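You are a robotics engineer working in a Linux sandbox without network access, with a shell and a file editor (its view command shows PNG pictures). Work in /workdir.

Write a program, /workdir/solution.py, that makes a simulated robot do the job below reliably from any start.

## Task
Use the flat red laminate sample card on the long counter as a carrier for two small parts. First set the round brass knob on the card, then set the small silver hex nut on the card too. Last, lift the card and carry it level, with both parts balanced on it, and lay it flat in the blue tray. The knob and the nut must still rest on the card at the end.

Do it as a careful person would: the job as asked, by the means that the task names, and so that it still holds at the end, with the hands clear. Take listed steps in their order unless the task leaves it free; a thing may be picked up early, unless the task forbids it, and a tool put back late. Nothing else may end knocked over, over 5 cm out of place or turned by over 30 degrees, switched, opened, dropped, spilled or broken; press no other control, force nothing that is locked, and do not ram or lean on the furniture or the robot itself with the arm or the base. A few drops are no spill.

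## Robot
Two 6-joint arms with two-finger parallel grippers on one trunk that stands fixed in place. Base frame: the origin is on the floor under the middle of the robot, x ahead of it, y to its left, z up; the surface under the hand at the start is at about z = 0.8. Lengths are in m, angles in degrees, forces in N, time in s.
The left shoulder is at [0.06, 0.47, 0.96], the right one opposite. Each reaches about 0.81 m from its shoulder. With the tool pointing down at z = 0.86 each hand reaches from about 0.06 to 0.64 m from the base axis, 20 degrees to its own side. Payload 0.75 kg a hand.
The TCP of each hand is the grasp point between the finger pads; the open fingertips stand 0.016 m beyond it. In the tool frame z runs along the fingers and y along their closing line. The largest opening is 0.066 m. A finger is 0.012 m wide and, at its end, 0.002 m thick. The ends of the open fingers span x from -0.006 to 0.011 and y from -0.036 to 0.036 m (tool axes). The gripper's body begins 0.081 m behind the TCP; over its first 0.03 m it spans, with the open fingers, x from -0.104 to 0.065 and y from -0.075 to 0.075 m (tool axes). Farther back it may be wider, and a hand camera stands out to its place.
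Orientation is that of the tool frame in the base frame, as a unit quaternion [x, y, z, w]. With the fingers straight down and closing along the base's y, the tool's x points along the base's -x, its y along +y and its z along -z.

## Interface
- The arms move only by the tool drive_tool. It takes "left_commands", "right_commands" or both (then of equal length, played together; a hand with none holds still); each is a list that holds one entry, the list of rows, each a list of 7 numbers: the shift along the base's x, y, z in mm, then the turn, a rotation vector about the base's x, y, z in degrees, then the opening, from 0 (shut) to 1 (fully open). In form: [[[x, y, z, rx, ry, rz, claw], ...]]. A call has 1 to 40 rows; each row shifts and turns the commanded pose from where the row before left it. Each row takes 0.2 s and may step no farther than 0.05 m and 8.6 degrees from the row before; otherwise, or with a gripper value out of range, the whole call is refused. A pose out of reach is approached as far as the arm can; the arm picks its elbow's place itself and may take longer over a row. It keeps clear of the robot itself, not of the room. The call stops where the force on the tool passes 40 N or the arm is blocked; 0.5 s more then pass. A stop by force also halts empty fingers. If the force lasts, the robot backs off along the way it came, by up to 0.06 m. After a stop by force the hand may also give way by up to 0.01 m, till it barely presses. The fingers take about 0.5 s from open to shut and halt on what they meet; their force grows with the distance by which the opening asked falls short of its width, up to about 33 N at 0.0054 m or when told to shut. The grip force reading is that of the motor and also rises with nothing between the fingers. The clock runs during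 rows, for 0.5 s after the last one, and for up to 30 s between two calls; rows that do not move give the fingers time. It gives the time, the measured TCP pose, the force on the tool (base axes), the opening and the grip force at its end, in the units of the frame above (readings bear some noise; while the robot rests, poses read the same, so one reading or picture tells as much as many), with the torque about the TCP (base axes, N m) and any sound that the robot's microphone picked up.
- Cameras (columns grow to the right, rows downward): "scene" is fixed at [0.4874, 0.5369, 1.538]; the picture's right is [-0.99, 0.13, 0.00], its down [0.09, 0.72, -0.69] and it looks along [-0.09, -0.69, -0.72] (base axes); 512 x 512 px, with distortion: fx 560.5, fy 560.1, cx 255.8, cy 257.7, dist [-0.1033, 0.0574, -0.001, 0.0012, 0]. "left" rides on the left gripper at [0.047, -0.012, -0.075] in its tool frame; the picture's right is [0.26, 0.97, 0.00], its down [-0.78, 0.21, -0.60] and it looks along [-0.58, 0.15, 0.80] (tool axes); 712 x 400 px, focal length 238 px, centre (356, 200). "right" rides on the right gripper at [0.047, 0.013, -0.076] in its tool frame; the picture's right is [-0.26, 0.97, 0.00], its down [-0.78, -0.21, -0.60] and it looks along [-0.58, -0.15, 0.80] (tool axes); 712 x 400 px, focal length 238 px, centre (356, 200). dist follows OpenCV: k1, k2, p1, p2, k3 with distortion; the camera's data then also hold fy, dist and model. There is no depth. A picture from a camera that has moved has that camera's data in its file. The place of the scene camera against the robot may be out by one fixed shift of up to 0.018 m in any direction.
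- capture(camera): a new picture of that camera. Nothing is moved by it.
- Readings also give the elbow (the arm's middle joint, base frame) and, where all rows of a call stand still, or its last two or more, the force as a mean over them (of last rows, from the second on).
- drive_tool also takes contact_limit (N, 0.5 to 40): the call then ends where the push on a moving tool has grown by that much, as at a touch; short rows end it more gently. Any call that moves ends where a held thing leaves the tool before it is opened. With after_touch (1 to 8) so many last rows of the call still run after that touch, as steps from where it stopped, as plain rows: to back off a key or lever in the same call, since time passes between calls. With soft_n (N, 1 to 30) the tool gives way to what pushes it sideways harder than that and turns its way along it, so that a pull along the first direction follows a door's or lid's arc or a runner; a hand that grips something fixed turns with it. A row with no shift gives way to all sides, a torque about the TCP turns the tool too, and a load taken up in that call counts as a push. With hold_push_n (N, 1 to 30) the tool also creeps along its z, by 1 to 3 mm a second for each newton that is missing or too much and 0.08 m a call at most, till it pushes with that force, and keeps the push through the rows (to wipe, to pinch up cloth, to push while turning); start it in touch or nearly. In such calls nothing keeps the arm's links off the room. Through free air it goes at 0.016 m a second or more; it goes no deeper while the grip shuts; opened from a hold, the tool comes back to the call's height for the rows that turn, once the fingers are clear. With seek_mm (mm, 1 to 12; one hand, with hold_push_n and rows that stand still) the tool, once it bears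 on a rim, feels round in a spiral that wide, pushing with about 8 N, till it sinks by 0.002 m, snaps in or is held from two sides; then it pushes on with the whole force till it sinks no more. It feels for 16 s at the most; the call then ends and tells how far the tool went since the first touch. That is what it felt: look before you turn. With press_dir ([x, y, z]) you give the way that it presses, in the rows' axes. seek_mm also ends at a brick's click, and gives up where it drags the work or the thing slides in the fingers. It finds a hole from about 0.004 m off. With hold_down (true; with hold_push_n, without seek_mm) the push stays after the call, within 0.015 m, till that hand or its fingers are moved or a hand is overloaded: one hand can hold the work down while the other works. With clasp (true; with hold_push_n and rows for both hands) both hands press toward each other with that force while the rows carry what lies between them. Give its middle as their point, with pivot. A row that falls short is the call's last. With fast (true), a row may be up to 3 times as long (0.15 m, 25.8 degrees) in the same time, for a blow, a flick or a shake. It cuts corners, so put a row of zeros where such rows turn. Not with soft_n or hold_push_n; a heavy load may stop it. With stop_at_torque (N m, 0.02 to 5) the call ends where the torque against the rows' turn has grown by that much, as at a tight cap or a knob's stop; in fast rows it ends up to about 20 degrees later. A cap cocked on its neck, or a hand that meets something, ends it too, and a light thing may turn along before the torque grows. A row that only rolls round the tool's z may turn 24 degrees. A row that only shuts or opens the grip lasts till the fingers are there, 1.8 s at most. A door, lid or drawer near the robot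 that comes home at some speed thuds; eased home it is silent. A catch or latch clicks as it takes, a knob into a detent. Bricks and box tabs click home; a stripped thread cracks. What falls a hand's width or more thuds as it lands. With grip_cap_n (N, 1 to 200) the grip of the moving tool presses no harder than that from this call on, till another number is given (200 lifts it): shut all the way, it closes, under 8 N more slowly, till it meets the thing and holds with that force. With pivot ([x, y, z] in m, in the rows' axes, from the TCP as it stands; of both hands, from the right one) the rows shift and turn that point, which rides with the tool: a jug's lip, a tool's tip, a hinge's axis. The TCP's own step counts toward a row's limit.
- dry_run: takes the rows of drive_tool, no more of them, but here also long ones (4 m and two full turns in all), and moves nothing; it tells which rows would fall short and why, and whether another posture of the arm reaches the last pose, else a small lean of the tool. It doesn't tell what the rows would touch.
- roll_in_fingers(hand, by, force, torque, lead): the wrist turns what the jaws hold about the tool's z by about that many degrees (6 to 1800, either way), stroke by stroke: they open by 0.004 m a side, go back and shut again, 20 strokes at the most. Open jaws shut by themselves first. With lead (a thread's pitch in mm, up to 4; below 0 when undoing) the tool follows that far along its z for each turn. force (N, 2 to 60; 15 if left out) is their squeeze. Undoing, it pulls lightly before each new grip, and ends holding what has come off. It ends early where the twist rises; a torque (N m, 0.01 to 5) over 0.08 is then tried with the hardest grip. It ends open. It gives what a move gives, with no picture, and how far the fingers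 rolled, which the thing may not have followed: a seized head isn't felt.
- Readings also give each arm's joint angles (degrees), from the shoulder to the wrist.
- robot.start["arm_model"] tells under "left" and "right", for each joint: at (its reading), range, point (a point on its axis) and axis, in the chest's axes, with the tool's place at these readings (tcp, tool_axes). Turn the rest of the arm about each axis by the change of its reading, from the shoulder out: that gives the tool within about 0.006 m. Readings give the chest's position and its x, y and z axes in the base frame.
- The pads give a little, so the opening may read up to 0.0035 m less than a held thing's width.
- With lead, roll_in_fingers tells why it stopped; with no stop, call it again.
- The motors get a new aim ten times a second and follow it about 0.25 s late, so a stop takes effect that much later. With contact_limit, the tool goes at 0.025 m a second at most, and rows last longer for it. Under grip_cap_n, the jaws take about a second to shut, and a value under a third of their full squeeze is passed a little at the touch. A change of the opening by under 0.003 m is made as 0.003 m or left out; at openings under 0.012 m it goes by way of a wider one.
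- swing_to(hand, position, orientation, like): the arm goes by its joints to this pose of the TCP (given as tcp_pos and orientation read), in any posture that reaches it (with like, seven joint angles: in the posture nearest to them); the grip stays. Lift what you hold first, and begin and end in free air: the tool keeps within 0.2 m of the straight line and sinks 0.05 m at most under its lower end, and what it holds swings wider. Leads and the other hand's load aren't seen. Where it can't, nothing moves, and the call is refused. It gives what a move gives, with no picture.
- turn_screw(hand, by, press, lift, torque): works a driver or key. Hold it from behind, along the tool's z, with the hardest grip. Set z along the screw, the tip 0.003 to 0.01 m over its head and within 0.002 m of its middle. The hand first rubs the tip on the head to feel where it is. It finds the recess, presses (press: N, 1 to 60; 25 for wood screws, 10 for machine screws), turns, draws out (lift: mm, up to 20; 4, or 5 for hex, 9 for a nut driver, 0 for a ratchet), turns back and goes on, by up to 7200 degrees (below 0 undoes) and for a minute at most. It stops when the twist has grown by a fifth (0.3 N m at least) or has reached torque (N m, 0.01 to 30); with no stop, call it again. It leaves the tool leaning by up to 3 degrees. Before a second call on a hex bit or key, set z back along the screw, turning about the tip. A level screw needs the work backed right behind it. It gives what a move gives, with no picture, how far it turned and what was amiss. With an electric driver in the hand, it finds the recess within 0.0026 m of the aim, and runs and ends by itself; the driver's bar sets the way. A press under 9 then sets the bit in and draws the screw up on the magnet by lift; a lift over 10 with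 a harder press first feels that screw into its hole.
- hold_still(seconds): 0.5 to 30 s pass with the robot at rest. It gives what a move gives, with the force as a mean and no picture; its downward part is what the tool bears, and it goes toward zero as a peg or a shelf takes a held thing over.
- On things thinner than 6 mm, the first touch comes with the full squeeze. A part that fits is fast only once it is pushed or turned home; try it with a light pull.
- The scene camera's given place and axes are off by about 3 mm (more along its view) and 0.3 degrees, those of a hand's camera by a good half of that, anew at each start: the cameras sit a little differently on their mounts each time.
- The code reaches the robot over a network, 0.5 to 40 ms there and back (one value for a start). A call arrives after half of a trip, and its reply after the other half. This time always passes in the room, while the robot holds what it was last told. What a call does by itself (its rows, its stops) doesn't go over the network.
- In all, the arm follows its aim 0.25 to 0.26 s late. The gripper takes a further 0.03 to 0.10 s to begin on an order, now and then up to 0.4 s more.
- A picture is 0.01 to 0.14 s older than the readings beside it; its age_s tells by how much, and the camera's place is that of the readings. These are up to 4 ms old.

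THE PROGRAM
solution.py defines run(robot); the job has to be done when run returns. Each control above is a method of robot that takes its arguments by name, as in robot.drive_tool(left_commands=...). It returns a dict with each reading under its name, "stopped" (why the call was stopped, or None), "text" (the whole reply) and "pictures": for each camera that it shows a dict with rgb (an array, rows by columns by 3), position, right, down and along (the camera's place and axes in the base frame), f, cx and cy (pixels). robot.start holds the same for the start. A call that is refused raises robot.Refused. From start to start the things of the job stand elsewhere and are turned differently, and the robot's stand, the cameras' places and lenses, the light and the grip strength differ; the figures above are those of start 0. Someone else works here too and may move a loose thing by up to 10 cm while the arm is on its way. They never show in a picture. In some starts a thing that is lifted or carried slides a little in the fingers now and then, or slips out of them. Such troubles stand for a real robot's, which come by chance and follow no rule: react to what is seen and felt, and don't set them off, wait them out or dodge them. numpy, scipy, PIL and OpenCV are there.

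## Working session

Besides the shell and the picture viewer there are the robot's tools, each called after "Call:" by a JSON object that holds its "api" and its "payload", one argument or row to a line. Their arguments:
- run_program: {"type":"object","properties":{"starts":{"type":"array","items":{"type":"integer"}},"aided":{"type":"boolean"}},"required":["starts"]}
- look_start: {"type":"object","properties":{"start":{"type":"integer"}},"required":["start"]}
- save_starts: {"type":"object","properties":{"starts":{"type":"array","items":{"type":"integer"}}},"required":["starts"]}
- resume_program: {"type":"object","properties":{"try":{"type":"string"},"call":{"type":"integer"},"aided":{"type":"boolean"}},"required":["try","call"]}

Start 0 reads:
clock: 0.0
left_tcp_pos: [0.3955, 0.1344, 0.9761]
left_orientation: [0.001, 1.0, 0.005, -0.005]
left_ft_force: [-0.6, -1.3, 0.0]
left_wrist_torque: [-0.07, -0.04, 0.01]
left_width: 0.0659
left_finger_force: 0.0
left_joint angles: [45.0, 24.6, 0.0, 71.5, 0.0, 84.7, 44.9]
left_elbow: [0.187, 0.3431, 1.208]
right_tcp_pos: [0.3283, -0.1313, 1.0424]
right_orientation: [-0.001, 1.0, -0.004, -0.005]
right_ft_force: [-0.1, -0.1, 0.0]
right_wrist_torque: [0.01, 0.01, 0.04]
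right_width: 0.0659
right_finger_force: 0.0
right_joint angles: [51.5, 15.0, 0.0, 73.5, 0.2, 92.3, 51.4]
right_elbow: [0.1442, -0.3638, 1.2339]
chest position: [0.0001, -0.0, 0.9601]
chest axes: [[1.0, -0.0002, 0.0], [0.0002, 1.0, 0.0], [0.0, 0.0, 1.0]]
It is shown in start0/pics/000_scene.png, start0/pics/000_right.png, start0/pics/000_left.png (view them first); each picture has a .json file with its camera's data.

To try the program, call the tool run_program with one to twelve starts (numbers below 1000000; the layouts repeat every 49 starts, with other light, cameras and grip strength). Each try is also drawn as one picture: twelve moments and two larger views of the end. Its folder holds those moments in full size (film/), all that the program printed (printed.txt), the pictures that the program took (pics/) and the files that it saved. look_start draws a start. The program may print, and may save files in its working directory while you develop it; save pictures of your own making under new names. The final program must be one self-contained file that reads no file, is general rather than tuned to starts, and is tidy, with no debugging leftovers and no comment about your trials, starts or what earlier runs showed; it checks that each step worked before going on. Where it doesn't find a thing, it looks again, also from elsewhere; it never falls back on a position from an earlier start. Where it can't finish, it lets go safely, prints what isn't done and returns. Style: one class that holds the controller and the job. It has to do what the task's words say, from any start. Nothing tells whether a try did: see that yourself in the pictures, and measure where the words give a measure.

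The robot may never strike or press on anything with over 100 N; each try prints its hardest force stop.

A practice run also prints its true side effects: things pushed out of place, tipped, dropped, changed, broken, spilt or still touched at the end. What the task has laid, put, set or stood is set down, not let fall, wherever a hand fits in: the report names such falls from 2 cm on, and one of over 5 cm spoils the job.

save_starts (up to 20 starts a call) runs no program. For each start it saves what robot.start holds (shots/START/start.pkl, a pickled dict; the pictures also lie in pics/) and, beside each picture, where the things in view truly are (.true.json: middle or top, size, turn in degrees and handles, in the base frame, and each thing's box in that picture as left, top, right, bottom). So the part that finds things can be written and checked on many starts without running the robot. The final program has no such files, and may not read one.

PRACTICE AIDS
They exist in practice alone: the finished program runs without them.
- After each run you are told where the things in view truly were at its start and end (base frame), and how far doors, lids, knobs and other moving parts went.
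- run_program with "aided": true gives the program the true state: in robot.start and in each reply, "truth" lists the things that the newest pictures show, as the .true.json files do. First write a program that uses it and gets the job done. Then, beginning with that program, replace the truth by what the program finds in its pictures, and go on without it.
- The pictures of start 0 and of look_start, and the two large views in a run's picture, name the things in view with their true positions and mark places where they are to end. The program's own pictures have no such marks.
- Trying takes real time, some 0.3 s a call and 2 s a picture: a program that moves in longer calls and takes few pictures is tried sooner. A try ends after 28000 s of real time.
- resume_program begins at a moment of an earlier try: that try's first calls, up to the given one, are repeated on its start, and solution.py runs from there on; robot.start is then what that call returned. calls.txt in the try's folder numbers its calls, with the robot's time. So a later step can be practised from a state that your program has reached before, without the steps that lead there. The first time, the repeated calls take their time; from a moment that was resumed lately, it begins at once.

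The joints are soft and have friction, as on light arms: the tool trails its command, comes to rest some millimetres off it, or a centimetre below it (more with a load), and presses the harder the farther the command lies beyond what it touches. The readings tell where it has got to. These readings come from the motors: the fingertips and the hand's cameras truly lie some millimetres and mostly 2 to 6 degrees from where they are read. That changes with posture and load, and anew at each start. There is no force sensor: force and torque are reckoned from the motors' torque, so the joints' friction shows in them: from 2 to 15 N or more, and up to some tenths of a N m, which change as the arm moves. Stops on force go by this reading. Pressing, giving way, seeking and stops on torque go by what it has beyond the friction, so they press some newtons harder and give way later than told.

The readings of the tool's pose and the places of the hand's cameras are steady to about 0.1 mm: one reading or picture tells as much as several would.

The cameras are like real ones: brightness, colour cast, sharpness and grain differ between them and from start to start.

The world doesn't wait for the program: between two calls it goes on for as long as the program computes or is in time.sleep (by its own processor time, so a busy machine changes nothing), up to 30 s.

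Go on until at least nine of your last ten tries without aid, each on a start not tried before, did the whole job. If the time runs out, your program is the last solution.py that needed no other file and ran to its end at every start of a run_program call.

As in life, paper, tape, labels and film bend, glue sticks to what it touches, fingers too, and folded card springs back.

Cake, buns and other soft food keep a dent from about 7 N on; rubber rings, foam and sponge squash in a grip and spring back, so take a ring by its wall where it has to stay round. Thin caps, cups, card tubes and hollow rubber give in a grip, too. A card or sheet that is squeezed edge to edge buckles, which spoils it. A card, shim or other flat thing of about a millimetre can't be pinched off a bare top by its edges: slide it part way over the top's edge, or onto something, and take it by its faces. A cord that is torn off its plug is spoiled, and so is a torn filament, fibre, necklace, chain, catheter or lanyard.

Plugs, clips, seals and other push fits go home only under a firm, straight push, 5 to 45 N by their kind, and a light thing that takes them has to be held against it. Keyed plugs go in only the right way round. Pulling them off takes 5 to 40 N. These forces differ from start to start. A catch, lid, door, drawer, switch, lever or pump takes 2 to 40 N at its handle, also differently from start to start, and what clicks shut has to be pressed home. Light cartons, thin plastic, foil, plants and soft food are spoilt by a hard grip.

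```bash
cd /workdir; ls -laR . | head -50; cat start0/pics/*.json; nproc; python3 -V; pip list 2>/dev/null
```

```text
.:
total 16
drwxr-xr-x  4 agent agent 4096 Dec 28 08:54 .
drwxr-xr-x 22 root  root  4096 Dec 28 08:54 ..
drwxr-xr-x  2 agent agent 4096 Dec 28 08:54 pics
drwxr-xr-x  3 agent agent 4096 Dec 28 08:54 start0

./pics:
total 8
drwxr-xr-x 2 agent agent 4096 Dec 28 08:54 .
drwxr-xr-x 4 agent agent 4096 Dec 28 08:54 ..

./start0:
total 12
drwxr-xr-x 3 agent agent 4096 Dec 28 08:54 .
drwxr-xr-x 4 agent agent 4096 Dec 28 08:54 ..
drwxr-xr-x 2 agent agent 4096 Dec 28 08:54 pics

./start0/pics:
total 1064
drwxr-xr-x 2 agent agent   4096 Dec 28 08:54 .
drwxr-xr-x 3 agent agent   4096 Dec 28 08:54 ..
-rw-r--r-- 1 agent agent    197 Jan  1  1970 000_left.json
-rw-r--r-- 1 agent agent 318259 Jan  1  1970 000_left.png
-rw-r--r-- 1 agent agent    198 Jan  1  1970 000_right.json
-rw-r--r-- 1 agent agent 403663 Jan  1  1970 000_right.png
-rw-r--r-- 1 agent agent    274 Jan  1  1970 000_scene.json
-rw-r--r-- 1 agent agent 342461 Jan  1  1970 000_scene.png
{"position": [0.3496, 0.121, 1.0523], "right": [-0.2536, 0.9672, 0.0122], "down": [0.7811, 0.1973, 0.5923], "along": [0.5705, 0.1597, -0.8056], "f": 237.9, "cx": 356.0, "cy": 200.0, "age_s": 0.036}{"position": [0.2825, -0.1181, 1.1177], "right": [0.2557, 0.9667, -0.0107], "down": [0.7812, -0.2, 0.5914], "along": [0.5697, -0.1596, -0.8062], "f": 237.9, "cx": 356.0, "cy": 200.0, "age_s": 0.047}{"position": [0.4874, 0.5369, 1.538], "right": [-0.9914, 0.131, 0.0], "down": [0.0946, 0.7153, -0.6924], "along": [-0.0907, -0.6864, -0.7216], "f": 560.5, "cx": 255.8, "cy": 257.7, "fy": 560.1, "dist": [-0.1033, 0.0574, -0.001, 0.0012, 0], "model": "radial", "age_s": 0.081}2
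Python 3.13.15
```

View /workdir/start0/pics/000_scene.png

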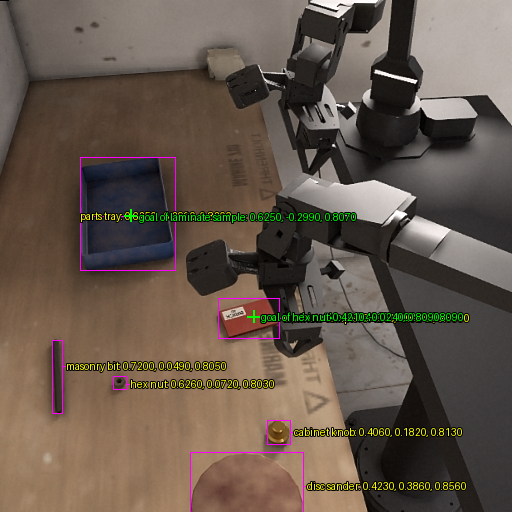

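View /workdir/start0/pics/000_left.png

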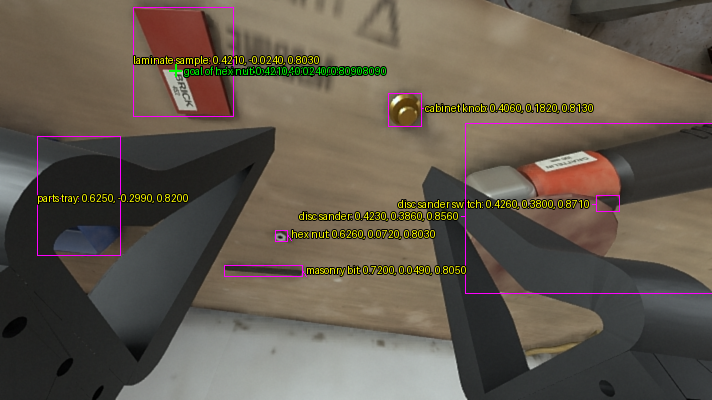

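View /workdir/start0/pics/000_right.png

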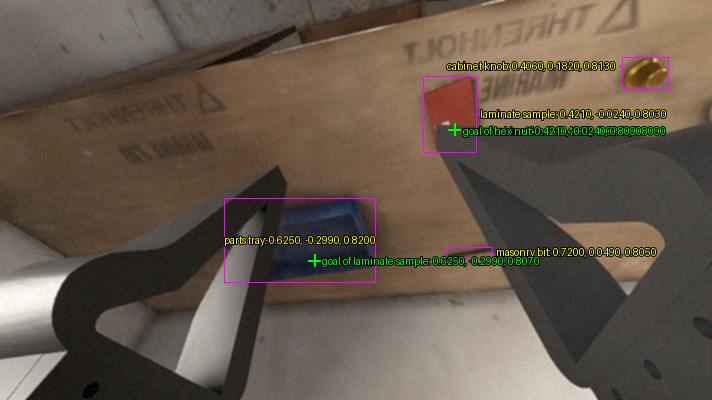

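Call:
{"api": "save_starts", "payload": {
  "starts": [0,1,2,3,4,5,6,7,8,9,10,11,12,13,14,15,16,17,18,19]
}}

```text
shots/0: start.pkl, pics/000_scene.true.json, pics/000_right.true.json, pics/000_left.true.json
shots/1: start.pkl, pics/000_scene.true.json, pics/000_right.true.json, pics/000_left.true.json
shots/2: start.pkl, pics/000_scene.true.json, pics/000_right.true.json, pics/000_left.true.json
shots/3: start.pkl, pics/000_scene.true.json, pics/000_right.true.json, pics/000_left.true.json
shots/4: start.pkl, pics/000_scene.true.json, pics/000_right.true.json, pics/000_left.true.json
shots/5: start.pkl, pics/000_scene.true.json, pics/000_right.true.json, pics/000_left.true.json
shots/6: start.pkl, pics/000_scene.true.json, pics/000_right.true.json, pics/000_left.true.json
shots/7: start.pkl, pics/000_scene.true.json, pics/000_right.true.json, pics/000_left.true.json
shots/8: start.pkl, pics/000_scene.true.json, pics/000_right.true.json, pics/000_left.true.json
shots/9: start.pkl, pics/000_scene.true.json, pics/000_right.true.json, pics/000_left.true.json
shots/10: start.pkl, pics/000_scene.true.json, pics/000_right.true.json, pics/000_left.true.json
shots/11: start.pkl, pics/000_scene.true.json, pics/000_right.true.json, pics/000_left.true.json
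shots/12: start.pkl, pics/000_scene.true.json, pics/000_right.true.json, pics/000_left.true.json
shots/13: start.pkl, pics/000_scene.true.json, pics/000_right.true.json, pics/000_left.true.json
shots/14: start.pkl, pics/000_scene.true.json, pics/000_right.true.json, pics/000_left.true.json
shots/15: start.pkl, pics/000_scene.true.json, pics/000_right.true.json, pics/000_left.true.json
shots/16: start.pkl, pics/000_scene.true.json, pics/000_right.true.json, pics/000_left.true.json
shots/17: start.pkl, pics/000_scene.true.json, pics/000_right.true.json, pics/000_left.true.json
shots/18: start.pkl, pics/000_scene.true.json, pics/000_right.true.json, pics/000_left.true.json
shots/19: start.pkl, pics/000_scene.true.json, pics/000_right.true.json, pics/000_left.true.json
```

```bash
cd /workdir; ls -R shots/0; cat shots/0/pics/000_scene.true.json; echo; python3 -c "
import pickle,pprint
s=pickle.load(open('shots/0/start.pkl','rb'))
for k,v in s.items():
    if k=='pictures':
        for c,p in v.items(): print(c,{a:(b.shape if a=='rgb' else b) for a,b in p.items()})
    else: print(k); pprint.pprint(v,width=200)
"; python3 -c "
import cv2,scipy,numpy,PIL;print(cv2.__version__,scipy.__version__,numpy.__version__)
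import matplotlib"; free -g
```

```text
shots/0:
pics
start.pkl

shots/0/pics:
000_left.json
000_left.png
000_left.true.json
000_right.json
000_right.png
000_right.true.json
000_scene.json
000_scene.png
000_scene.true.json
{"time_s": 0.0, "things": [{"name": "cabinet knob", "centre": [0.406, 0.182, 0.813], "size": [0.032, 0.032, 0.026], "yaw": -100.0, "tilt": 0, "foot_top_z": [0.8, 0.826], "box": [267, 420, 290, 444]}, {"name": "laminate sample", "centre": [0.421, -0.024, 0.803], "size": [0.085, 0.055, 0.006], "yaw": 12.0, "tilt": 0, "foot_top_z": [0.8, 0.806], "box": [218, 298, 279, 338]}, {"name": "hex nut", "centre": [0.626, 0.072, 0.803], "size": [0.018, 0.016, 0.007], "yaw": -150.0, "tilt": 0, "foot_top_z": [0.8, 0.807], "box": [113, 376, 126, 389]}, {"name": "parts tray", "centre": [0.625, -0.299, 0.82], "size": [0.26, 0.16, 0.04], "yaw": 95.0, "tilt": 0, "foot_top_z": [0.8, 0.84], "box": [80, 157, 175, 270]}, {"name": "disc sander switch", "centre": [0.426, 0.38, 0.871], "moves": "slides", "axis": [0.53, -0.85, 0.0], "now": -0.0, "shut_open": [0.0, 0.012]}, {"name": "disc sander", "centre": [0.423, 0.386, 0.856], "size": [0.291, 0.122, 0.112], "yaw": -58.0, "tilt": 4, "foot_top_z": [0.796, 0.916], "box": [190, 452, 303, 518]}, {"name": "masonry bit", "centre": [0.72, 0.049, 0.805], "size": [0.13, 0.01, 0.01], "yaw": -82.0, "tilt": 15, "foot_top_z": [0.799, 0.811], "box": [52, 340, 62, 413]}]}
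stopped
None
text
('clock: 0.0\n'
 'left_tcp_pos: [0.3955, 0.1344, 0.9761]\n'
 'left_orientation: [0.001, 1.0, 0.005, -0.005]\n'
 'left_ft_force: [-0.6, -1.3, 0.0]\n'
 'left_wrist_torque: [-0.07, -0.04, 0.01]\n'
 'left_width: 0.0659\n'
 'left_finger_force: 0.0\n'
 'left_joint angles: [45.0, 24.6, 0.0, 71.5, 0.0, 84.7, 44.9]\n'
 'left_elbow: [0.187, 0.3431, 1.208]\n'
 'right_tcp_pos: [0.3283, -0.1313, 1.0424]\n'
 'right_orientation: [-0.001, 1.0, -0.004, -0.005]\n'
 'right_ft_force: [-0.1, -0.1, 0.0]\n'
 'right_wrist_torque: [0.01, 0.01, 0.04]\n'
 'right_width: 0.0659\n'
 'right_finger_force: 0.0\n'
 'right_joint angles: [51.5, 15.0, 0.0, 73.5, 0.2, 92.3, 51.4]\n'
 'right_elbow: [0.1442, -0.3638, 1.2339]\n'
 'chest position: [0.0001, -0.0, 0.9601]\n'
 'chest axes: [[1.0, -0.0002, 0.0], [0.0002, 1.0, 0.0], [0.0, 0.0, 1.0]]')
clock
0.0
left_tcp_pos
[0.3955, 0.1344, 0.9761]
left_orientation
[0.001, 1.0, 0.005, -0.005]
left_ft_force
[-0.6, -1.3, 0.0]
left_wrist_torque
[-0.07, -0.04, 0.01]
left_width
0.0659
left_finger_force
0.0
left_joint angles
[45.0, 24.6, 0.0, 71.5, 0.0, 84.7, 44.9]
left_elbow
[0.187, 0.3431, 1.208]
right_tcp_pos
[0.3283, -0.1313, 1.0424]
right_orientation
[-0.001, 1.0, -0.004, -0.005]
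right_ft_force
[-0.1, -0.1, 0.0]
right_wrist_torque
[0.01, 0.01, 0.04]
right_width
0.0659
right_finger_force
0.0
right_joint angles
[51.5, 15.0, 0.0, 73.5, 0.2, 92.3, 51.4]
right_elbow
[0.1442, -0.3638, 1.2339]
chest position
[0.0001, -0.0, 0.9601]
chest axes
[[1.0, -0.0002, 0.0], [0.0002, 1.0, 0.0], [0.0, 0.0, 1.0]]
scene {'position': array([0.4874, 0.5369, 1.538 ]), 'right': array([-0.9914,  0.131 ,  0.    ]), 'down': array([ 0.0946,  0.7153, -0.6924]), 'along': array([-0.0907, -0.6864, -0.7216]), 'f': 560.5, 'cx': 255.8, 'cy': 257.7, 'fy': 560.1, 'dist': array([-0.1033,  0.0574, -0.001 ,  0.0012,  0.    ]), 'model': 'radial', 'age_s': 0.081, 'rgb': (512, 512, 3)}
right {'position': array([ 0.2825, -0.1181,  1.1177]), 'right': array([ 0.2557,  0.9667, -0.0107]), 'down': array([ 0.7812, -0.2   ,  0.5914]), 'along': array([ 0.5697, -0.1596, -0.8062]), 'f': 237.9, 'cx': 356.0, 'cy': 200.0, 'age_s': 0.047, 'rgb': (400, 712, 3)}
left {'position': array([0.3496, 0.121 , 1.0523]), 'right': array([-0.2536,  0.9672,  0.0122]), 'down': array([0.7811, 0.1973, 0.5923]), 'along': array([ 0.5705,  0.1597, -0.8056]), 'f': 237.9, 'cx': 356.0, 'cy': 200.0, 'age_s': 0.036, 'rgb': (400, 712, 3)}
arm_model
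{'left': {'at': [44.98, 24.62, 0.0, 71.51, 0.03, 84.71, 44.86],
          'axis': [[0.0, 0.0, -1.0], [0.7068, 0.7074, 0.0], [0.0, 0.0, 0.0], [0.7068, 0.7074, 0.0], [-0.7033, 0.7028, 0.1068], [0.7068, 0.7074, -0.0006], [0.0108, -0.01, 0.9999]],
          'point': [[0.06, 0.47, -0.048], [0.06, 0.47, 0.0], [0.06, 0.47, 0.0], [0.1867, 0.3434, 0.2479], [0.3274, 0.2028, 0.2265], [0.3977, 0.1325, 0.2159], [0.3966, 0.1336, 0.1111]],
          'range': [[-175.0, 175.0], [-104.0, 70.0], [0.0, 0.0], [2.0, 178.0], [-175.0, 175.0], [-105.0, 126.0], [-175.0, 175.0]],
          'slides': [False, False, False, False, False, False, False],
          'tcp': [0.3956, 0.1345, 0.0161],
          'tool_axes': [[-1.0, 0.0012, 0.01], [0.0013, 1.0, 0.0099], [-0.01, 0.01, -0.9999]]},
 'right': {'at': [51.54, 14.99, 0.0, 73.52, 0.19, 92.32, 51.41],
           'axis': [[0.0, 0.0, 1.0], [-0.7831, 0.6219, 0.0], [0.0, 0.0, 0.0], [-0.7831, 0.6219, 0.0], [0.6217, 0.7828, 0.0259], [-0.7831, 0.6219, 0.0033], [-0.0117, -0.0095, -0.9999]],
           'point': [[0.06, -0.47, -0.0481], [0.06, -0.47, 0.0], [0.06, -0.47, 0.0], [0.144, -0.3642, 0.2744], [0.2684, -0.2076, 0.2796], [0.3306, -0.1293, 0.2821], [0.3293, -0.1303, 0.1774]],
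           'range': [[-175.0, 175.0], [-104.0, 70.0], [0.0, 0.0], [2.0, 178.0], [-175.0, 175.0], [-105.0, 126.0], [-175.0, 175.0]],
           'slides': [False, False, False, False, False, False, False],
           'tcp': [0.3283, -0.1312, 0.0824],
           'tool_axes': [[-0.9999, -0.0016, 0.0109], [-0.0017, 1.0, -0.0094], [-0.0109, -0.0095, -0.9999]]}}
4.12.0 1.16.1 2.3.5
               total        used        free      shared  buff/cache   available
Mem:               3           0           3           0           0           3
Swap:              0           0           0Traceback (most recent call last):
  File "<string>", line 3, in <module>
    import matplotlib
ModuleNotFoundError: No module named 'matplotlib'
```

Call:
{"api": "save_starts", "payload": {
  "starts": [20,21,22,23,24,25,26,27,28,29,30,31,32,33,34,35,36,37,38,39]
}}

```text
shots/20: start.pkl, pics/000_scene.true.json, pics/000_right.true.json, pics/000_left.true.json
shots/21: start.pkl, pics/000_scene.true.json, pics/000_right.true.json, pics/000_left.true.json
shots/22: start.pkl, pics/000_scene.true.json, pics/000_right.true.json, pics/000_left.true.json
shots/23: start.pkl, pics/000_scene.true.json, pics/000_right.true.json, pics/000_left.true.json
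shots/24: start.pkl, pics/000_scene.true.json, pics/000_right.true.json, pics/000_left.true.json
shots/25: start.pkl, pics/000_scene.true.json, pics/000_right.true.json, pics/000_left.true.json
shots/26: start.pkl, pics/000_scene.true.json, pics/000_right.true.json, pics/000_left.true.json
shots/27: start.pkl, pics/000_scene.true.json, pics/000_right.true.json, pics/000_left.true.json
shots/28: start.pkl, pics/000_scene.true.json, pics/000_right.true.json, pics/000_left.true.json
shots/29: start.pkl, pics/000_scene.true.json, pics/000_right.true.json, pics/000_left.true.json
shots/30: start.pkl, pics/000_scene.true.json, pics/000_right.true.json, pics/000_left.true.json
shots/31: start.pkl, pics/000_scene.true.json, pics/000_right.true.json, pics/000_left.true.json
shots/32: start.pkl, pics/000_scene.true.json, pics/000_right.true.json, pics/000_left.true.json
shots/33: start.pkl, pics/000_scene.true.json, pics/000_right.true.json, pics/000_left.true.json
shots/34: start.pkl, pics/000_scene.true.json, pics/000_right.true.json, pics/000_left.true.json
shots/35: start.pkl, pics/000_scene.true.json, pics/000_right.true.json, pics/000_left.true.json
shots/36: start.pkl, pics/000_scene.true.json, pics/000_right.true.json, pics/000_left.true.json
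shots/37: start.pkl, pics/000_scene.true.json, pics/000_right.true.json, pics/000_left.true.json
shots/38: start.pkl, pics/000_scene.true.json, pics/000_right.true.json, pics/000_left.true.json
shots/39: start.pkl, pics/000_scene.true.json, pics/000_right.true.json, pics/000_left.true.json
```

Call:
{"api": "save_starts", "payload": {
  "starts": [40,41,42,43,44,45,46,47,48]
}}

```text
shots/40: start.pkl, pics/000_scene.true.json, pics/000_right.true.json, pics/000_left.true.json
shots/41: start.pkl, pics/000_scene.true.json, pics/000_right.true.json, pics/000_left.true.json
shots/42: start.pkl, pics/000_scene.true.json, pics/000_right.true.json, pics/000_left.true.json
shots/43: start.pkl, pics/000_scene.true.json, pics/000_right.true.json, pics/000_left.true.json
shots/44: start.pkl, pics/000_scene.true.json, pics/000_right.true.json, pics/000_left.true.json
shots/45: start.pkl, pics/000_scene.true.json, pics/000_right.true.json, pics/000_left.true.json
shots/46: start.pkl, pics/000_scene.true.json, pics/000_right.true.json, pics/000_left.true.json
shots/47: start.pkl, pics/000_scene.true.json, pics/000_right.true.json, pics/000_left.true.json
shots/48: start.pkl, pics/000_scene.true.json, pics/000_right.true.json, pics/000_left.true.json
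```

```bash
cd /workdir; cat > lst.py <<'E'
import json,pickle,glob
for s in range(49):
    T={}
    for c in ['scene','left','right']:
        for t in json.load(open(f'shots/{s}/pics/000_{c}.true.json'))['things']:
            T.setdefault(t['name'],t)
    st=pickle.load(open(f'shots/{s}/start.pkl','rb'))
    o=f"{s:2d} "
    for n in ['laminate sample','cabinet knob','hex nut','parts tray']:
        t=T.pop(n,None)
        o+= f"| {n[:3]} {t['centre']} {t['yaw']:.0f} {[round(x*1000) for x in t['size']]}" if t else f'| {n} ?'
    print(o)
    print('     ',[(n,t['centre'][:2]) for n,t in T.items()], st['pictures']['scene']['position'])
E
python3 lst.py
python3 -c "
import cv2,numpy as np
for k in range(0,49,12):
    ims=[cv2.imread(f'shots/{s}/pics/000_scene.png') if s<49 else np.zeros((512,512,3),np.uint8) for s in range(k,k+12)]
    for i,im in enumerate(ims): cv2.putText(im,str(k+i),(5,25),0,0.9,(0,255,255),2)
    cv2.imwrite(f'm{k}.jpg',np.vstack([np.hstack(ims[i:i+4]) for i in range(0,12,4)]))
"
```

```text
 0 | lam [0.421, -0.024, 0.803] 12 [85, 55, 6]| cab [0.406, 0.182, 0.813] -100 [32, 32, 26]| hex [0.626, 0.072, 0.803] -150 [18, 16, 7]| par [0.625, -0.299, 0.82] 95 [260, 160, 40]
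      [('disc sander switch', [0.426, 0.38]), ('disc sander', [0.423, 0.386]), ('masonry bit', [0.72, 0.049])] [0.4874 0.5369 1.538 ]
 1 | lam [0.494, -0.005, 0.803] -6 [85, 55, 6]| cab [0.386, 0.177, 0.813] 17 [32, 32, 26]| hex [0.603, 0.077, 0.803] 160 [18, 16, 7]| par [0.485, -0.318, 0.82] -102 [260, 160, 40]
      [('disc sander switch', [0.376, 0.43]), ('disc sander', [0.373, 0.436]), ('masonry bit', [0.67, 0.099])] [0.2929 0.774  1.7364]
 2 | lam [0.557, 0.023, 0.803] 36 [85, 55, 6]| cab [0.447, 0.057, 0.813] 144 [32, 32, 26]| hex [0.605, -0.079, 0.803] 71 [18, 16, 7]| par [0.43, -0.203, 0.82] 168 [260, 160, 40]
      [('disc sander', [0.423, 0.386]), ('masonry bit', [0.72, 0.049])] [0.5492 0.4921 1.3546]
 3 | lam [0.436, -0.139, 0.803] -152 [85, 55, 6]| cab [0.344, 0.071, 0.813] 65 [32, 32, 26]| hex [0.499, -0.016, 0.803] 100 [18, 16, 7]| par [0.452, -0.408, 0.82] 128 [260, 160, 40]
      [('disc sander switch', [0.376, 0.33]), ('disc sander', [0.373, 0.336])] [0.3512 0.8174 1.6321]
 4 | lam [0.305, -0.011, 0.803] 35 [85, 55, 6]| cab [0.316, 0.08, 0.813] 88 [32, 32, 26]| hex [0.481, 0.005, 0.803] -132 [18, 16, 7]| par [0.529, -0.315, 0.82] -86 [260, 160, 40]
      [('disc sander switch', [0.376, 0.38]), ('disc sander', [0.373, 0.386]), ('masonry bit', [0.67, 0.049])] [ 0.2553 -0.7408  1.5831]
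 5 | lam [0.434, -0.029, 0.803] -83 [85, 55, 6]| cab [0.413, 0.159, 0.813] -29 [32, 32, 26]| hex [0.512, -0.007, 0.803] -62 [18, 16, 7]| par [0.475, -0.322, 0.82] 28 [260, 160, 40]
      [('disc sander', [0.423, 0.436])] [0.3687 0.4622 1.5615]
 6 | lam [0.329, -0.091, 0.803] 157 [85, 55, 6]| cab [0.372, 0.05, 0.813] -158 [32, 32, 26]| hex [0.555, -0.076, 0.803] -81 [18, 16, 7]| par [0.489, -0.341, 0.82] 78 [260, 160, 40]
      [('disc sander switch', [0.376, 0.33]), ('disc sander', [0.373, 0.336])] [0.5377 0.7821 1.6314]
 7 | lam [0.345, -0.01, 0.803] -126 [85, 55, 6]| cab [0.429, 0.014, 0.813] 69 [32, 32, 26]| hex [0.472, -0.168, 0.803] 40 [18, 16, 7]| par [0.517, -0.368, 0.82] -67 [260, 160, 40]
      [('disc sander switch', [0.376, 0.33]), ('disc sander', [0.373, 0.336])] [0.3779 0.426  1.5254]
 8 | lam [0.361, -0.022, 0.803] 26 [85, 55, 6]| cab [0.456, 0.087, 0.813] 51 [32, 32, 26]| hex [0.562, -0.069, 0.803] -157 [18, 16, 7]| par [0.479, -0.254, 0.82] -130 [260, 160, 40]
      [('disc sander switch', [0.376, 0.38]), ('disc sander', [0.373, 0.386]), ('masonry bit', [0.67, 0.049])] [0.4861 0.5312 1.4138]
 9 | lam [0.551, 0.032, 0.803] -125 [85, 55, 6]| cab [0.435, -0.011, 0.813] -95 [32, 32, 26]| hex [0.57, -0.057, 0.803] 166 [18, 16, 7]| par [0.494, -0.312, 0.82] 94 [260, 160, 40]
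      [('disc sander switch', [0.376, 0.38]), ('disc sander', [0.373, 0.386]), ('masonry bit', [0.67, 0.049])] [ 0.1985 -0.6197  1.5786]
10 | lam [0.334, -0.079, 0.803] 28 [85, 55, 6]| cab [0.347, 0.023, 0.813] 54 [32, 32, 26]| hex [0.546, 0.003, 0.803] -76 [18, 16, 7]| par [0.514, -0.244, 0.82] 74 [260, 160, 40]
      [('masonry bit', [0.67, 0.099]), ('disc sander', [0.373, 0.436])] [-0.0493  0.5288  1.7979]
11 | lam [0.434, -0.106, 0.803] 70 [85, 55, 6]| cab [0.421, 0.01, 0.813] -18 [32, 32, 26]| hex [0.611, -0.037, 0.803] -114 [18, 16, 7]| par [0.482, -0.327, 0.82] 104 [260, 160, 40]
      [('disc sander switch', [0.426, 0.33]), ('disc sander', [0.423, 0.336]), ('masonry bit', [0.72, -0.001])] [0.466  0.2667 1.605 ]
12 | lam [0.37, 0.033, 0.803] -156 [85, 55, 6]| cab [0.57, 0.058, 0.813] 101 [32, 32, 26]| hex [0.635, -0.058, 0.803] 21 [18, 16, 7]| par [0.464, -0.229, 0.82] -12 [260, 160, 40]
      [('disc sander switch', [0.426, 0.38]), ('disc sander', [0.423, 0.386])] [0.5689 0.516  1.8699]
13 | lam [0.397, -0.03, 0.803] 74 [85, 55, 6]| cab [0.47, 0.129, 0.813] 126 [32, 32, 26]| hex [0.571, -0.074, 0.803] -71 [18, 16, 7]| par [0.591, -0.295, 0.82] 63 [260, 160, 40]
      [('disc sander', [0.423, 0.386]), ('masonry bit', [0.72, 0.049])] [ 0.4714 -0.67    1.6507]
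14 | lam [0.361, -0.018, 0.803] -169 [85, 55, 6]| cab [0.393, 0.081, 0.813] 63 [32, 32, 26]| hex [0.586, 0.017, 0.803] -98 [18, 16, 7]| par [0.537, -0.266, 0.82] -127 [260, 160, 40]
      [('disc sander', [0.373, 0.386]), ('masonry bit', [0.67, 0.049])] [0.3685 0.5496 1.4114]
15 | lam [0.508, 0.011, 0.803] -7 [85, 55, 6]| cab [0.339, 0.133, 0.813] -140 [32, 32, 26]| hex [0.472, 0.099, 0.803] -153 [18, 16, 7]| par [0.545, -0.259, 0.82] 133 [260, 160, 40]
      [('disc sander switch', [0.376, 0.43]), ('disc sander', [0.373, 0.436]), ('masonry bit', [0.67, 0.099])] [0.5547 0.6106 1.3796]
16 | lam [0.313, -0.071, 0.803] -92 [85, 55, 6]| cab [0.442, 0.037, 0.813] 160 [32, 32, 26]| hex [0.518, -0.058, 0.803] 168 [18, 16, 7]| par [0.427, -0.284, 0.82] 150 [260, 160, 40]
      [('disc sander switch', [0.376, 0.33]), ('disc sander', [0.373, 0.336])] [0.2114 0.7639 1.6546]
17 | lam [0.441, -0.079, 0.803] -101 [85, 55, 6]| cab [0.501, 0.091, 0.813] 71 [32, 32, 26]| hex [0.631, 0.052, 0.803] 78 [18, 16, 7]| par [0.428, -0.361, 0.82] -101 [260, 160, 40]
      [('chalk line reel', [0.323, 0.645]), ('disc sander switch', [0.376, 0.38]), ('disc sander', [0.373, 0.386]), ('masonry bit', [0.67, 0.049])] [0.2966 0.7144 1.7874]
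18 | lam [0.489, 0.068, 0.803] 180 [85, 55, 6]| cab [0.337, 0.091, 0.813] -20 [32, 32, 26]| hex [0.515, -0.033, 0.803] -62 [18, 16, 7]| par [0.583, -0.243, 0.82] 99 [260, 160, 40]
      [('disc sander', [0.373, 0.386]), ('masonry bit', [0.67, 0.049])] [0.4035 0.6274 1.3948]
19 | lam [0.306, -0.147, 0.803] 154 [85, 55, 6]| cab [0.438, 0.123, 0.813] 36 [32, 32, 26]| hex [0.505, -0.075, 0.803] -37 [18, 16, 7]| par [0.397, -0.376, 0.82] -125 [260, 160, 40]
      [('disc sander switch', [0.376, 0.33]), ('disc sander', [0.373, 0.336]), ('masonry bit', [0.67, -0.001])] [0.0274 0.5987 1.8839]
20 | lam [0.352, 0.033, 0.803] 67 [85, 55, 6]| cab [0.446, 0.076, 0.813] -30 [32, 32, 26]| hex [0.526, -0.11, 0.803] 74 [18, 16, 7]| par [0.494, -0.314, 0.82] -130 [260, 160, 40]
      [('disc sander switch', [0.376, 0.38]), ('disc sander', [0.373, 0.386]), ('masonry bit', [0.67, 0.049])] [0.4522 0.865  1.5508]
21 | lam [0.381, 0.032, 0.803] -53 [85, 55, 6]| cab [0.454, 0.153, 0.813] -180 [32, 32, 26]| hex [0.573, -0.053, 0.803] -172 [18, 16, 7]| par [0.473, -0.193, 0.82] 169 [260, 160, 40]
      [('disc sander switch', [0.376, 0.43]), ('disc sander', [0.373, 0.436]), ('masonry bit', [0.67, 0.099])] [ 0.3341 -0.6548  1.4853]
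22 | lam [0.362, -0.025, 0.803] 86 [85, 55, 6]| cab [0.357, 0.134, 0.813] 66 [32, 32, 26]| hex [0.568, 0.015, 0.803] 35 [18, 16, 7]| par [0.426, -0.322, 0.82] 113 [260, 160, 40]
      [('disc sander switch', [0.376, 0.38]), ('disc sander', [0.373, 0.386]), ('masonry bit', [0.67, 0.049])] [0.3641 0.5436 1.4333]
23 | lam [0.466, 0.117, 0.803] -109 [85, 55, 6]| cab [0.478, 0.254, 0.813] -7 [32, 32, 26]| hex [0.661, 0.119, 0.803] 125 [18, 16, 7]| par [0.431, -0.161, 0.82] -146 [260, 160, 40]
      [('disc sander switch', [0.426, 0.53])] [0.3095 0.5842 1.448 ]
24 | lam [0.497, -0.111, 0.803] -78 [85, 55, 6]| cab [0.428, 0.078, 0.813] 87 [32, 32, 26]| hex [0.447, -0.031, 0.803] 30 [18, 16, 7]| par [0.511, -0.365, 0.82] 177 [260, 160, 40]
      [('disc sander switch', [0.426, 0.33]), ('disc sander', [0.423, 0.336])] [0.5708 0.5495 1.3528]
25 | lam [0.486, 0.079, 0.803] -99 [85, 55, 6]| cab [0.484, 0.323, 0.813] -139 [32, 32, 26]| hex [0.619, 0.128, 0.803] -4 [18, 16, 7]| par [0.431, -0.164, 0.82] -137 [260, 160, 40]
      [('disc sander switch', [0.426, 0.53]), ('disc sander', [0.423, 0.536])] [0.0666 0.7499 1.1212]
26 | lam [0.375, -0.009, 0.803] 3 [85, 55, 6]| cab [0.444, 0.091, 0.813] 154 [32, 32, 26]| hex [0.63, -0.067, 0.803] -71 [18, 16, 7]| par [0.388, -0.199, 0.82] 3 [260, 160, 40]
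      [('disc sander switch', [0.376, 0.38]), ('disc sander', [0.373, 0.386]), ('masonry bit', [0.67, 0.049])] [0.3833 0.541  1.3424]
27 | lam [0.348, -0.006, 0.803] 161 [85, 55, 6]| cab [0.508, 0.089, 0.813] 21 [32, 32, 26]| hex [0.566, -0.004, 0.803] -4 [18, 16, 7]| par [0.492, -0.233, 0.82] 72 [260, 160, 40]
      [('disc sander switch', [0.426, 0.43]), ('disc sander', [0.423, 0.436])] [0.2276 0.5653 1.3577]
28 | lam [0.352, -0.062, 0.803] -97 [85, 55, 6]| cab [0.315, 0.064, 0.813] 7 [32, 32, 26]| hex [0.465, 0.024, 0.803] 47 [18, 16, 7]| par [0.518, -0.403, 0.82] -173 [260, 160, 40]
      [('disc sander switch', [0.376, 0.33]), ('disc sander', [0.373, 0.336]), ('masonry bit', [0.67, -0.001])] [ 0.3347 -0.2996  1.8297]
29 | lam [0.554, 0.107, 0.803] -142 [85, 55, 6]| cab [0.436, 0.177, 0.813] 88 [32, 32, 26]| hex [0.647, 0.084, 0.803] -49 [18, 16, 7]| par [0.414, -0.167, 0.82] -166 [260, 160, 40]
      [] [0.422  0.4544 1.5231]
30 | lam [0.397, -0.073, 0.803] 179 [85, 55, 6]| cab [0.358, 0.087, 0.813] 56 [32, 32, 26]| hex [0.476, 0.028, 0.803] 105 [18, 16, 7]| par [0.563, -0.247, 0.82] 6 [260, 160, 40]
      [('disc sander switch', [0.376, 0.38]), ('disc sander', [0.373, 0.386])] [0.31   0.6085 1.8852]
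31 | lam [0.41, -0.133, 0.803] -53 [85, 55, 6]| cab [0.369, 0.031, 0.813] 142 [32, 32, 26]| hex [0.533, -0.041, 0.803] -43 [18, 16, 7]| par [0.457, -0.35, 0.82] 82 [260, 160, 40]
      [('masonry bit', [0.67, 0.049]), ('disc sander', [0.373, 0.386])] [0.3748 0.395  1.5231]
32 | lam [0.454, -0.02, 0.803] 113 [85, 55, 6]| cab [0.33, -0.04, 0.813] 55 [32, 32, 26]| hex [0.498, -0.126, 0.803] -62 [18, 16, 7]| par [0.519, -0.299, 0.82] -137 [260, 160, 40]
      [('disc sander switch', [0.376, 0.38]), ('disc sander', [0.373, 0.386]), ('masonry bit', [0.67, 0.049])] [0.5732 0.5832 1.8385]
33 | lam [0.571, -0.078, 0.803] -124 [85, 55, 6]| cab [0.46, 0.148, 0.813] -59 [32, 32, 26]| hex [0.487, -0.018, 0.803] 153 [18, 16, 7]| par [0.455, -0.293, 0.82] -49 [260, 160, 40]
      [('disc sander switch', [0.376, 0.38]), ('disc sander', [0.373, 0.386]), ('masonry bit', [0.67, 0.049])] [0.5777 0.5746 1.8768]
34 | lam [0.35, -0.068, 0.803] 158 [85, 55, 6]| cab [0.4, 0.031, 0.813] -116 [32, 32, 26]| hex [0.511, -0.089, 0.803] 93 [18, 16, 7]| par [0.407, -0.36, 0.82] 100 [260, 160, 40]
      [('disc sander switch', [0.376, 0.38]), ('disc sander', [0.373, 0.386])] [0.4112 0.4977 1.3635]
35 | lam [0.545, -0.076, 0.803] 55 [85, 55, 6]| cab [0.362, 0.036, 0.813] -47 [32, 32, 26]| hex [0.597, 0.018, 0.803] 74 [18, 16, 7]| par [0.527, -0.298, 0.82] -9 [260, 160, 40]
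      [('disc sander switch', [0.426, 0.38]), ('disc sander', [0.423, 0.386]), ('masonry bit', [0.72, 0.049])] [0.5919 0.5137 1.9005]
36 | lam [0.365, 0.006, 0.803] 74 [85, 55, 6]| cab [0.397, 0.124, 0.813] 24 [32, 32, 26]| hex [0.491, -0.015, 0.803] -32 [18, 16, 7]| par [0.579, -0.33, 0.82] -69 [260, 160, 40]
      [('disc sander switch', [0.426, 0.38]), ('disc sander', [0.423, 0.386]), ('masonry bit', [0.72, 0.049])] [0.5036 0.334  1.6815]
37 | lam [0.545, -0.019, 0.803] 97 [85, 55, 6]| cab [0.375, 0.104, 0.813] 82 [32, 32, 26]| hex [0.586, 0.077, 0.803] -64 [18, 16, 7]| par [0.417, -0.229, 0.82] 164 [260, 160, 40]
      [('disc sander switch', [0.426, 0.43]), ('disc sander', [0.423, 0.436]), ('masonry bit', [0.72, 0.099])] [0.4804 0.4154 1.5188]
38 | lam [0.508, 0.023, 0.803] 75 [85, 55, 6]| cab [0.579, 0.121, 0.813] 131 [32, 32, 26]| hex [0.609, -0.07, 0.803] 10 [18, 16, 7]| par [0.537, -0.285, 0.82] 29 [260, 160, 40]
      [('chalk line reel', [0.373, 0.695]), ('disc sander switch', [0.426, 0.43]), ('disc sander', [0.423, 0.436])] [0.0585 0.702  1.7219]
39 | lam [0.323, -0.084, 0.803] -155 [85, 55, 6]| cab [0.341, 0.109, 0.813] 32 [32, 32, 26]| hex [0.442, -0.046, 0.803] 82 [18, 16, 7]| par [0.418, -0.295, 0.82] 13 [260, 160, 40]
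      [('disc sander switch', [0.376, 0.38]), ('disc sander', [0.373, 0.386]), ('masonry bit', [0.67, 0.049])] [0.3479 0.9064 1.5266]
40 | lam [0.522, -0.063, 0.803] 7 [85, 55, 6]| cab [0.45, 0.16, 0.813] 173 [32, 32, 26]| hex [0.604, 0.033, 0.803] 63 [18, 16, 7]| par [0.486, -0.317, 0.82] -68 [260, 160, 40]
      [('disc sander switch', [0.426, 0.38]), ('disc sander', [0.423, 0.386]), ('masonry bit', [0.72, 0.049])] [ 0.2818 -0.7379  1.531 ]
41 | lam [0.564, 0.001, 0.803] -70 [85, 55, 6]| cab [0.47, 0.143, 0.813] -140 [32, 32, 26]| hex [0.577, 0.124, 0.803] 96 [18, 16, 7]| par [0.501, -0.249, 0.82] -168 [260, 160, 40]
      [('disc sander switch', [0.376, 0.48]), ('disc sander', [0.373, 0.486]), ('masonry bit', [0.67, 0.149])] [0.3934 0.444  1.5385]
42 | lam [0.472, -0.156, 0.803] 91 [85, 55, 6]| cab [0.39, 0.076, 0.813] 102 [32, 32, 26]| hex [0.541, -0.114, 0.803] 6 [18, 16, 7]| par [0.427, -0.365, 0.82] 131 [260, 160, 40]
      [('disc sander switch', [0.376, 0.38]), ('disc sander', [0.373, 0.386]), ('masonry bit', [0.67, 0.049])] [ 0.0359 -0.823   1.407 ]
43 | lam [0.506, 0.164, 0.803] 75 [85, 55, 6]| cab [0.406, 0.136, 0.813] 34 [32, 32, 26]| hex [0.614, 0.025, 0.803] 107 [18, 16, 7]| par [0.359, -0.166, 0.82] 81 [260, 160, 40]
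      [('masonry bit', [0.67, 0.149]), ('disc sander', [0.373, 0.486])] [0.5367 0.6633 1.7871]
44 | lam [0.44, 0.005, 0.803] 71 [85, 55, 6]| cab [0.357, 0.039, 0.813] 81 [32, 32, 26]| hex [0.529, 0.009, 0.803] 34 [18, 16, 7]| par [0.42, -0.242, 0.82] -156 [260, 160, 40]
      [('disc sander switch', [0.426, 0.38]), ('disc sander', [0.423, 0.386]), ('masonry bit', [0.72, 0.049])] [0.6963 0.4432 1.3407]
45 | lam [0.316, -0.074, 0.803] 76 [85, 55, 6]| cab [0.472, 0.099, 0.813] 5 [32, 32, 26]| hex nut ?| par [0.379, -0.377, 0.82] 70 [260, 160, 40]
      [('disc sander switch', [0.376, 0.33]), ('disc sander', [0.373, 0.336]), ('masonry bit', [0.67, -0.001])] [-0.0466  0.5429  1.8363]
46 | lam [0.377, -0.074, 0.803] 126 [85, 55, 6]| cab [0.405, 0.149, 0.813] -174 [32, 32, 26]| hex [0.51, 0.024, 0.803] 94 [18, 16, 7]| par [0.505, -0.338, 0.82] -5 [260, 160, 40]
      [('disc sander switch', [0.426, 0.38]), ('disc sander', [0.423, 0.386]), ('masonry bit', [0.72, 0.049])] [0.0822 0.3972 1.5608]
47 | lam [0.337, -0.027, 0.803] -146 [85, 55, 6]| cab [0.413, 0.134, 0.813] -59 [32, 32, 26]| hex [0.621, 0.032, 0.803] 117 [18, 16, 7]| par [0.437, -0.296, 0.82] 35 [260, 160, 40]
      [('disc sander switch', [0.376, 0.43]), ('masonry bit', [0.67, 0.099]), ('disc sander', [0.373, 0.436])] [0.4883 0.5647 1.374 ]
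48 | lam [0.55, -0.091, 0.803] -21 [85, 55, 6]| cab [0.434, 0.177, 0.813] 161 [32, 32, 26]| hex [0.454, -0.043, 0.803] -83 [18, 16, 7]| par [0.492, -0.355, 0.82] 156 [260, 160, 40]
      [('disc sander switch', [0.376, 0.38]), ('disc sander', [0.373, 0.386]), ('masonry bit', [0.67, 0.049])] [0.3703 0.5891 1.441 ]
```

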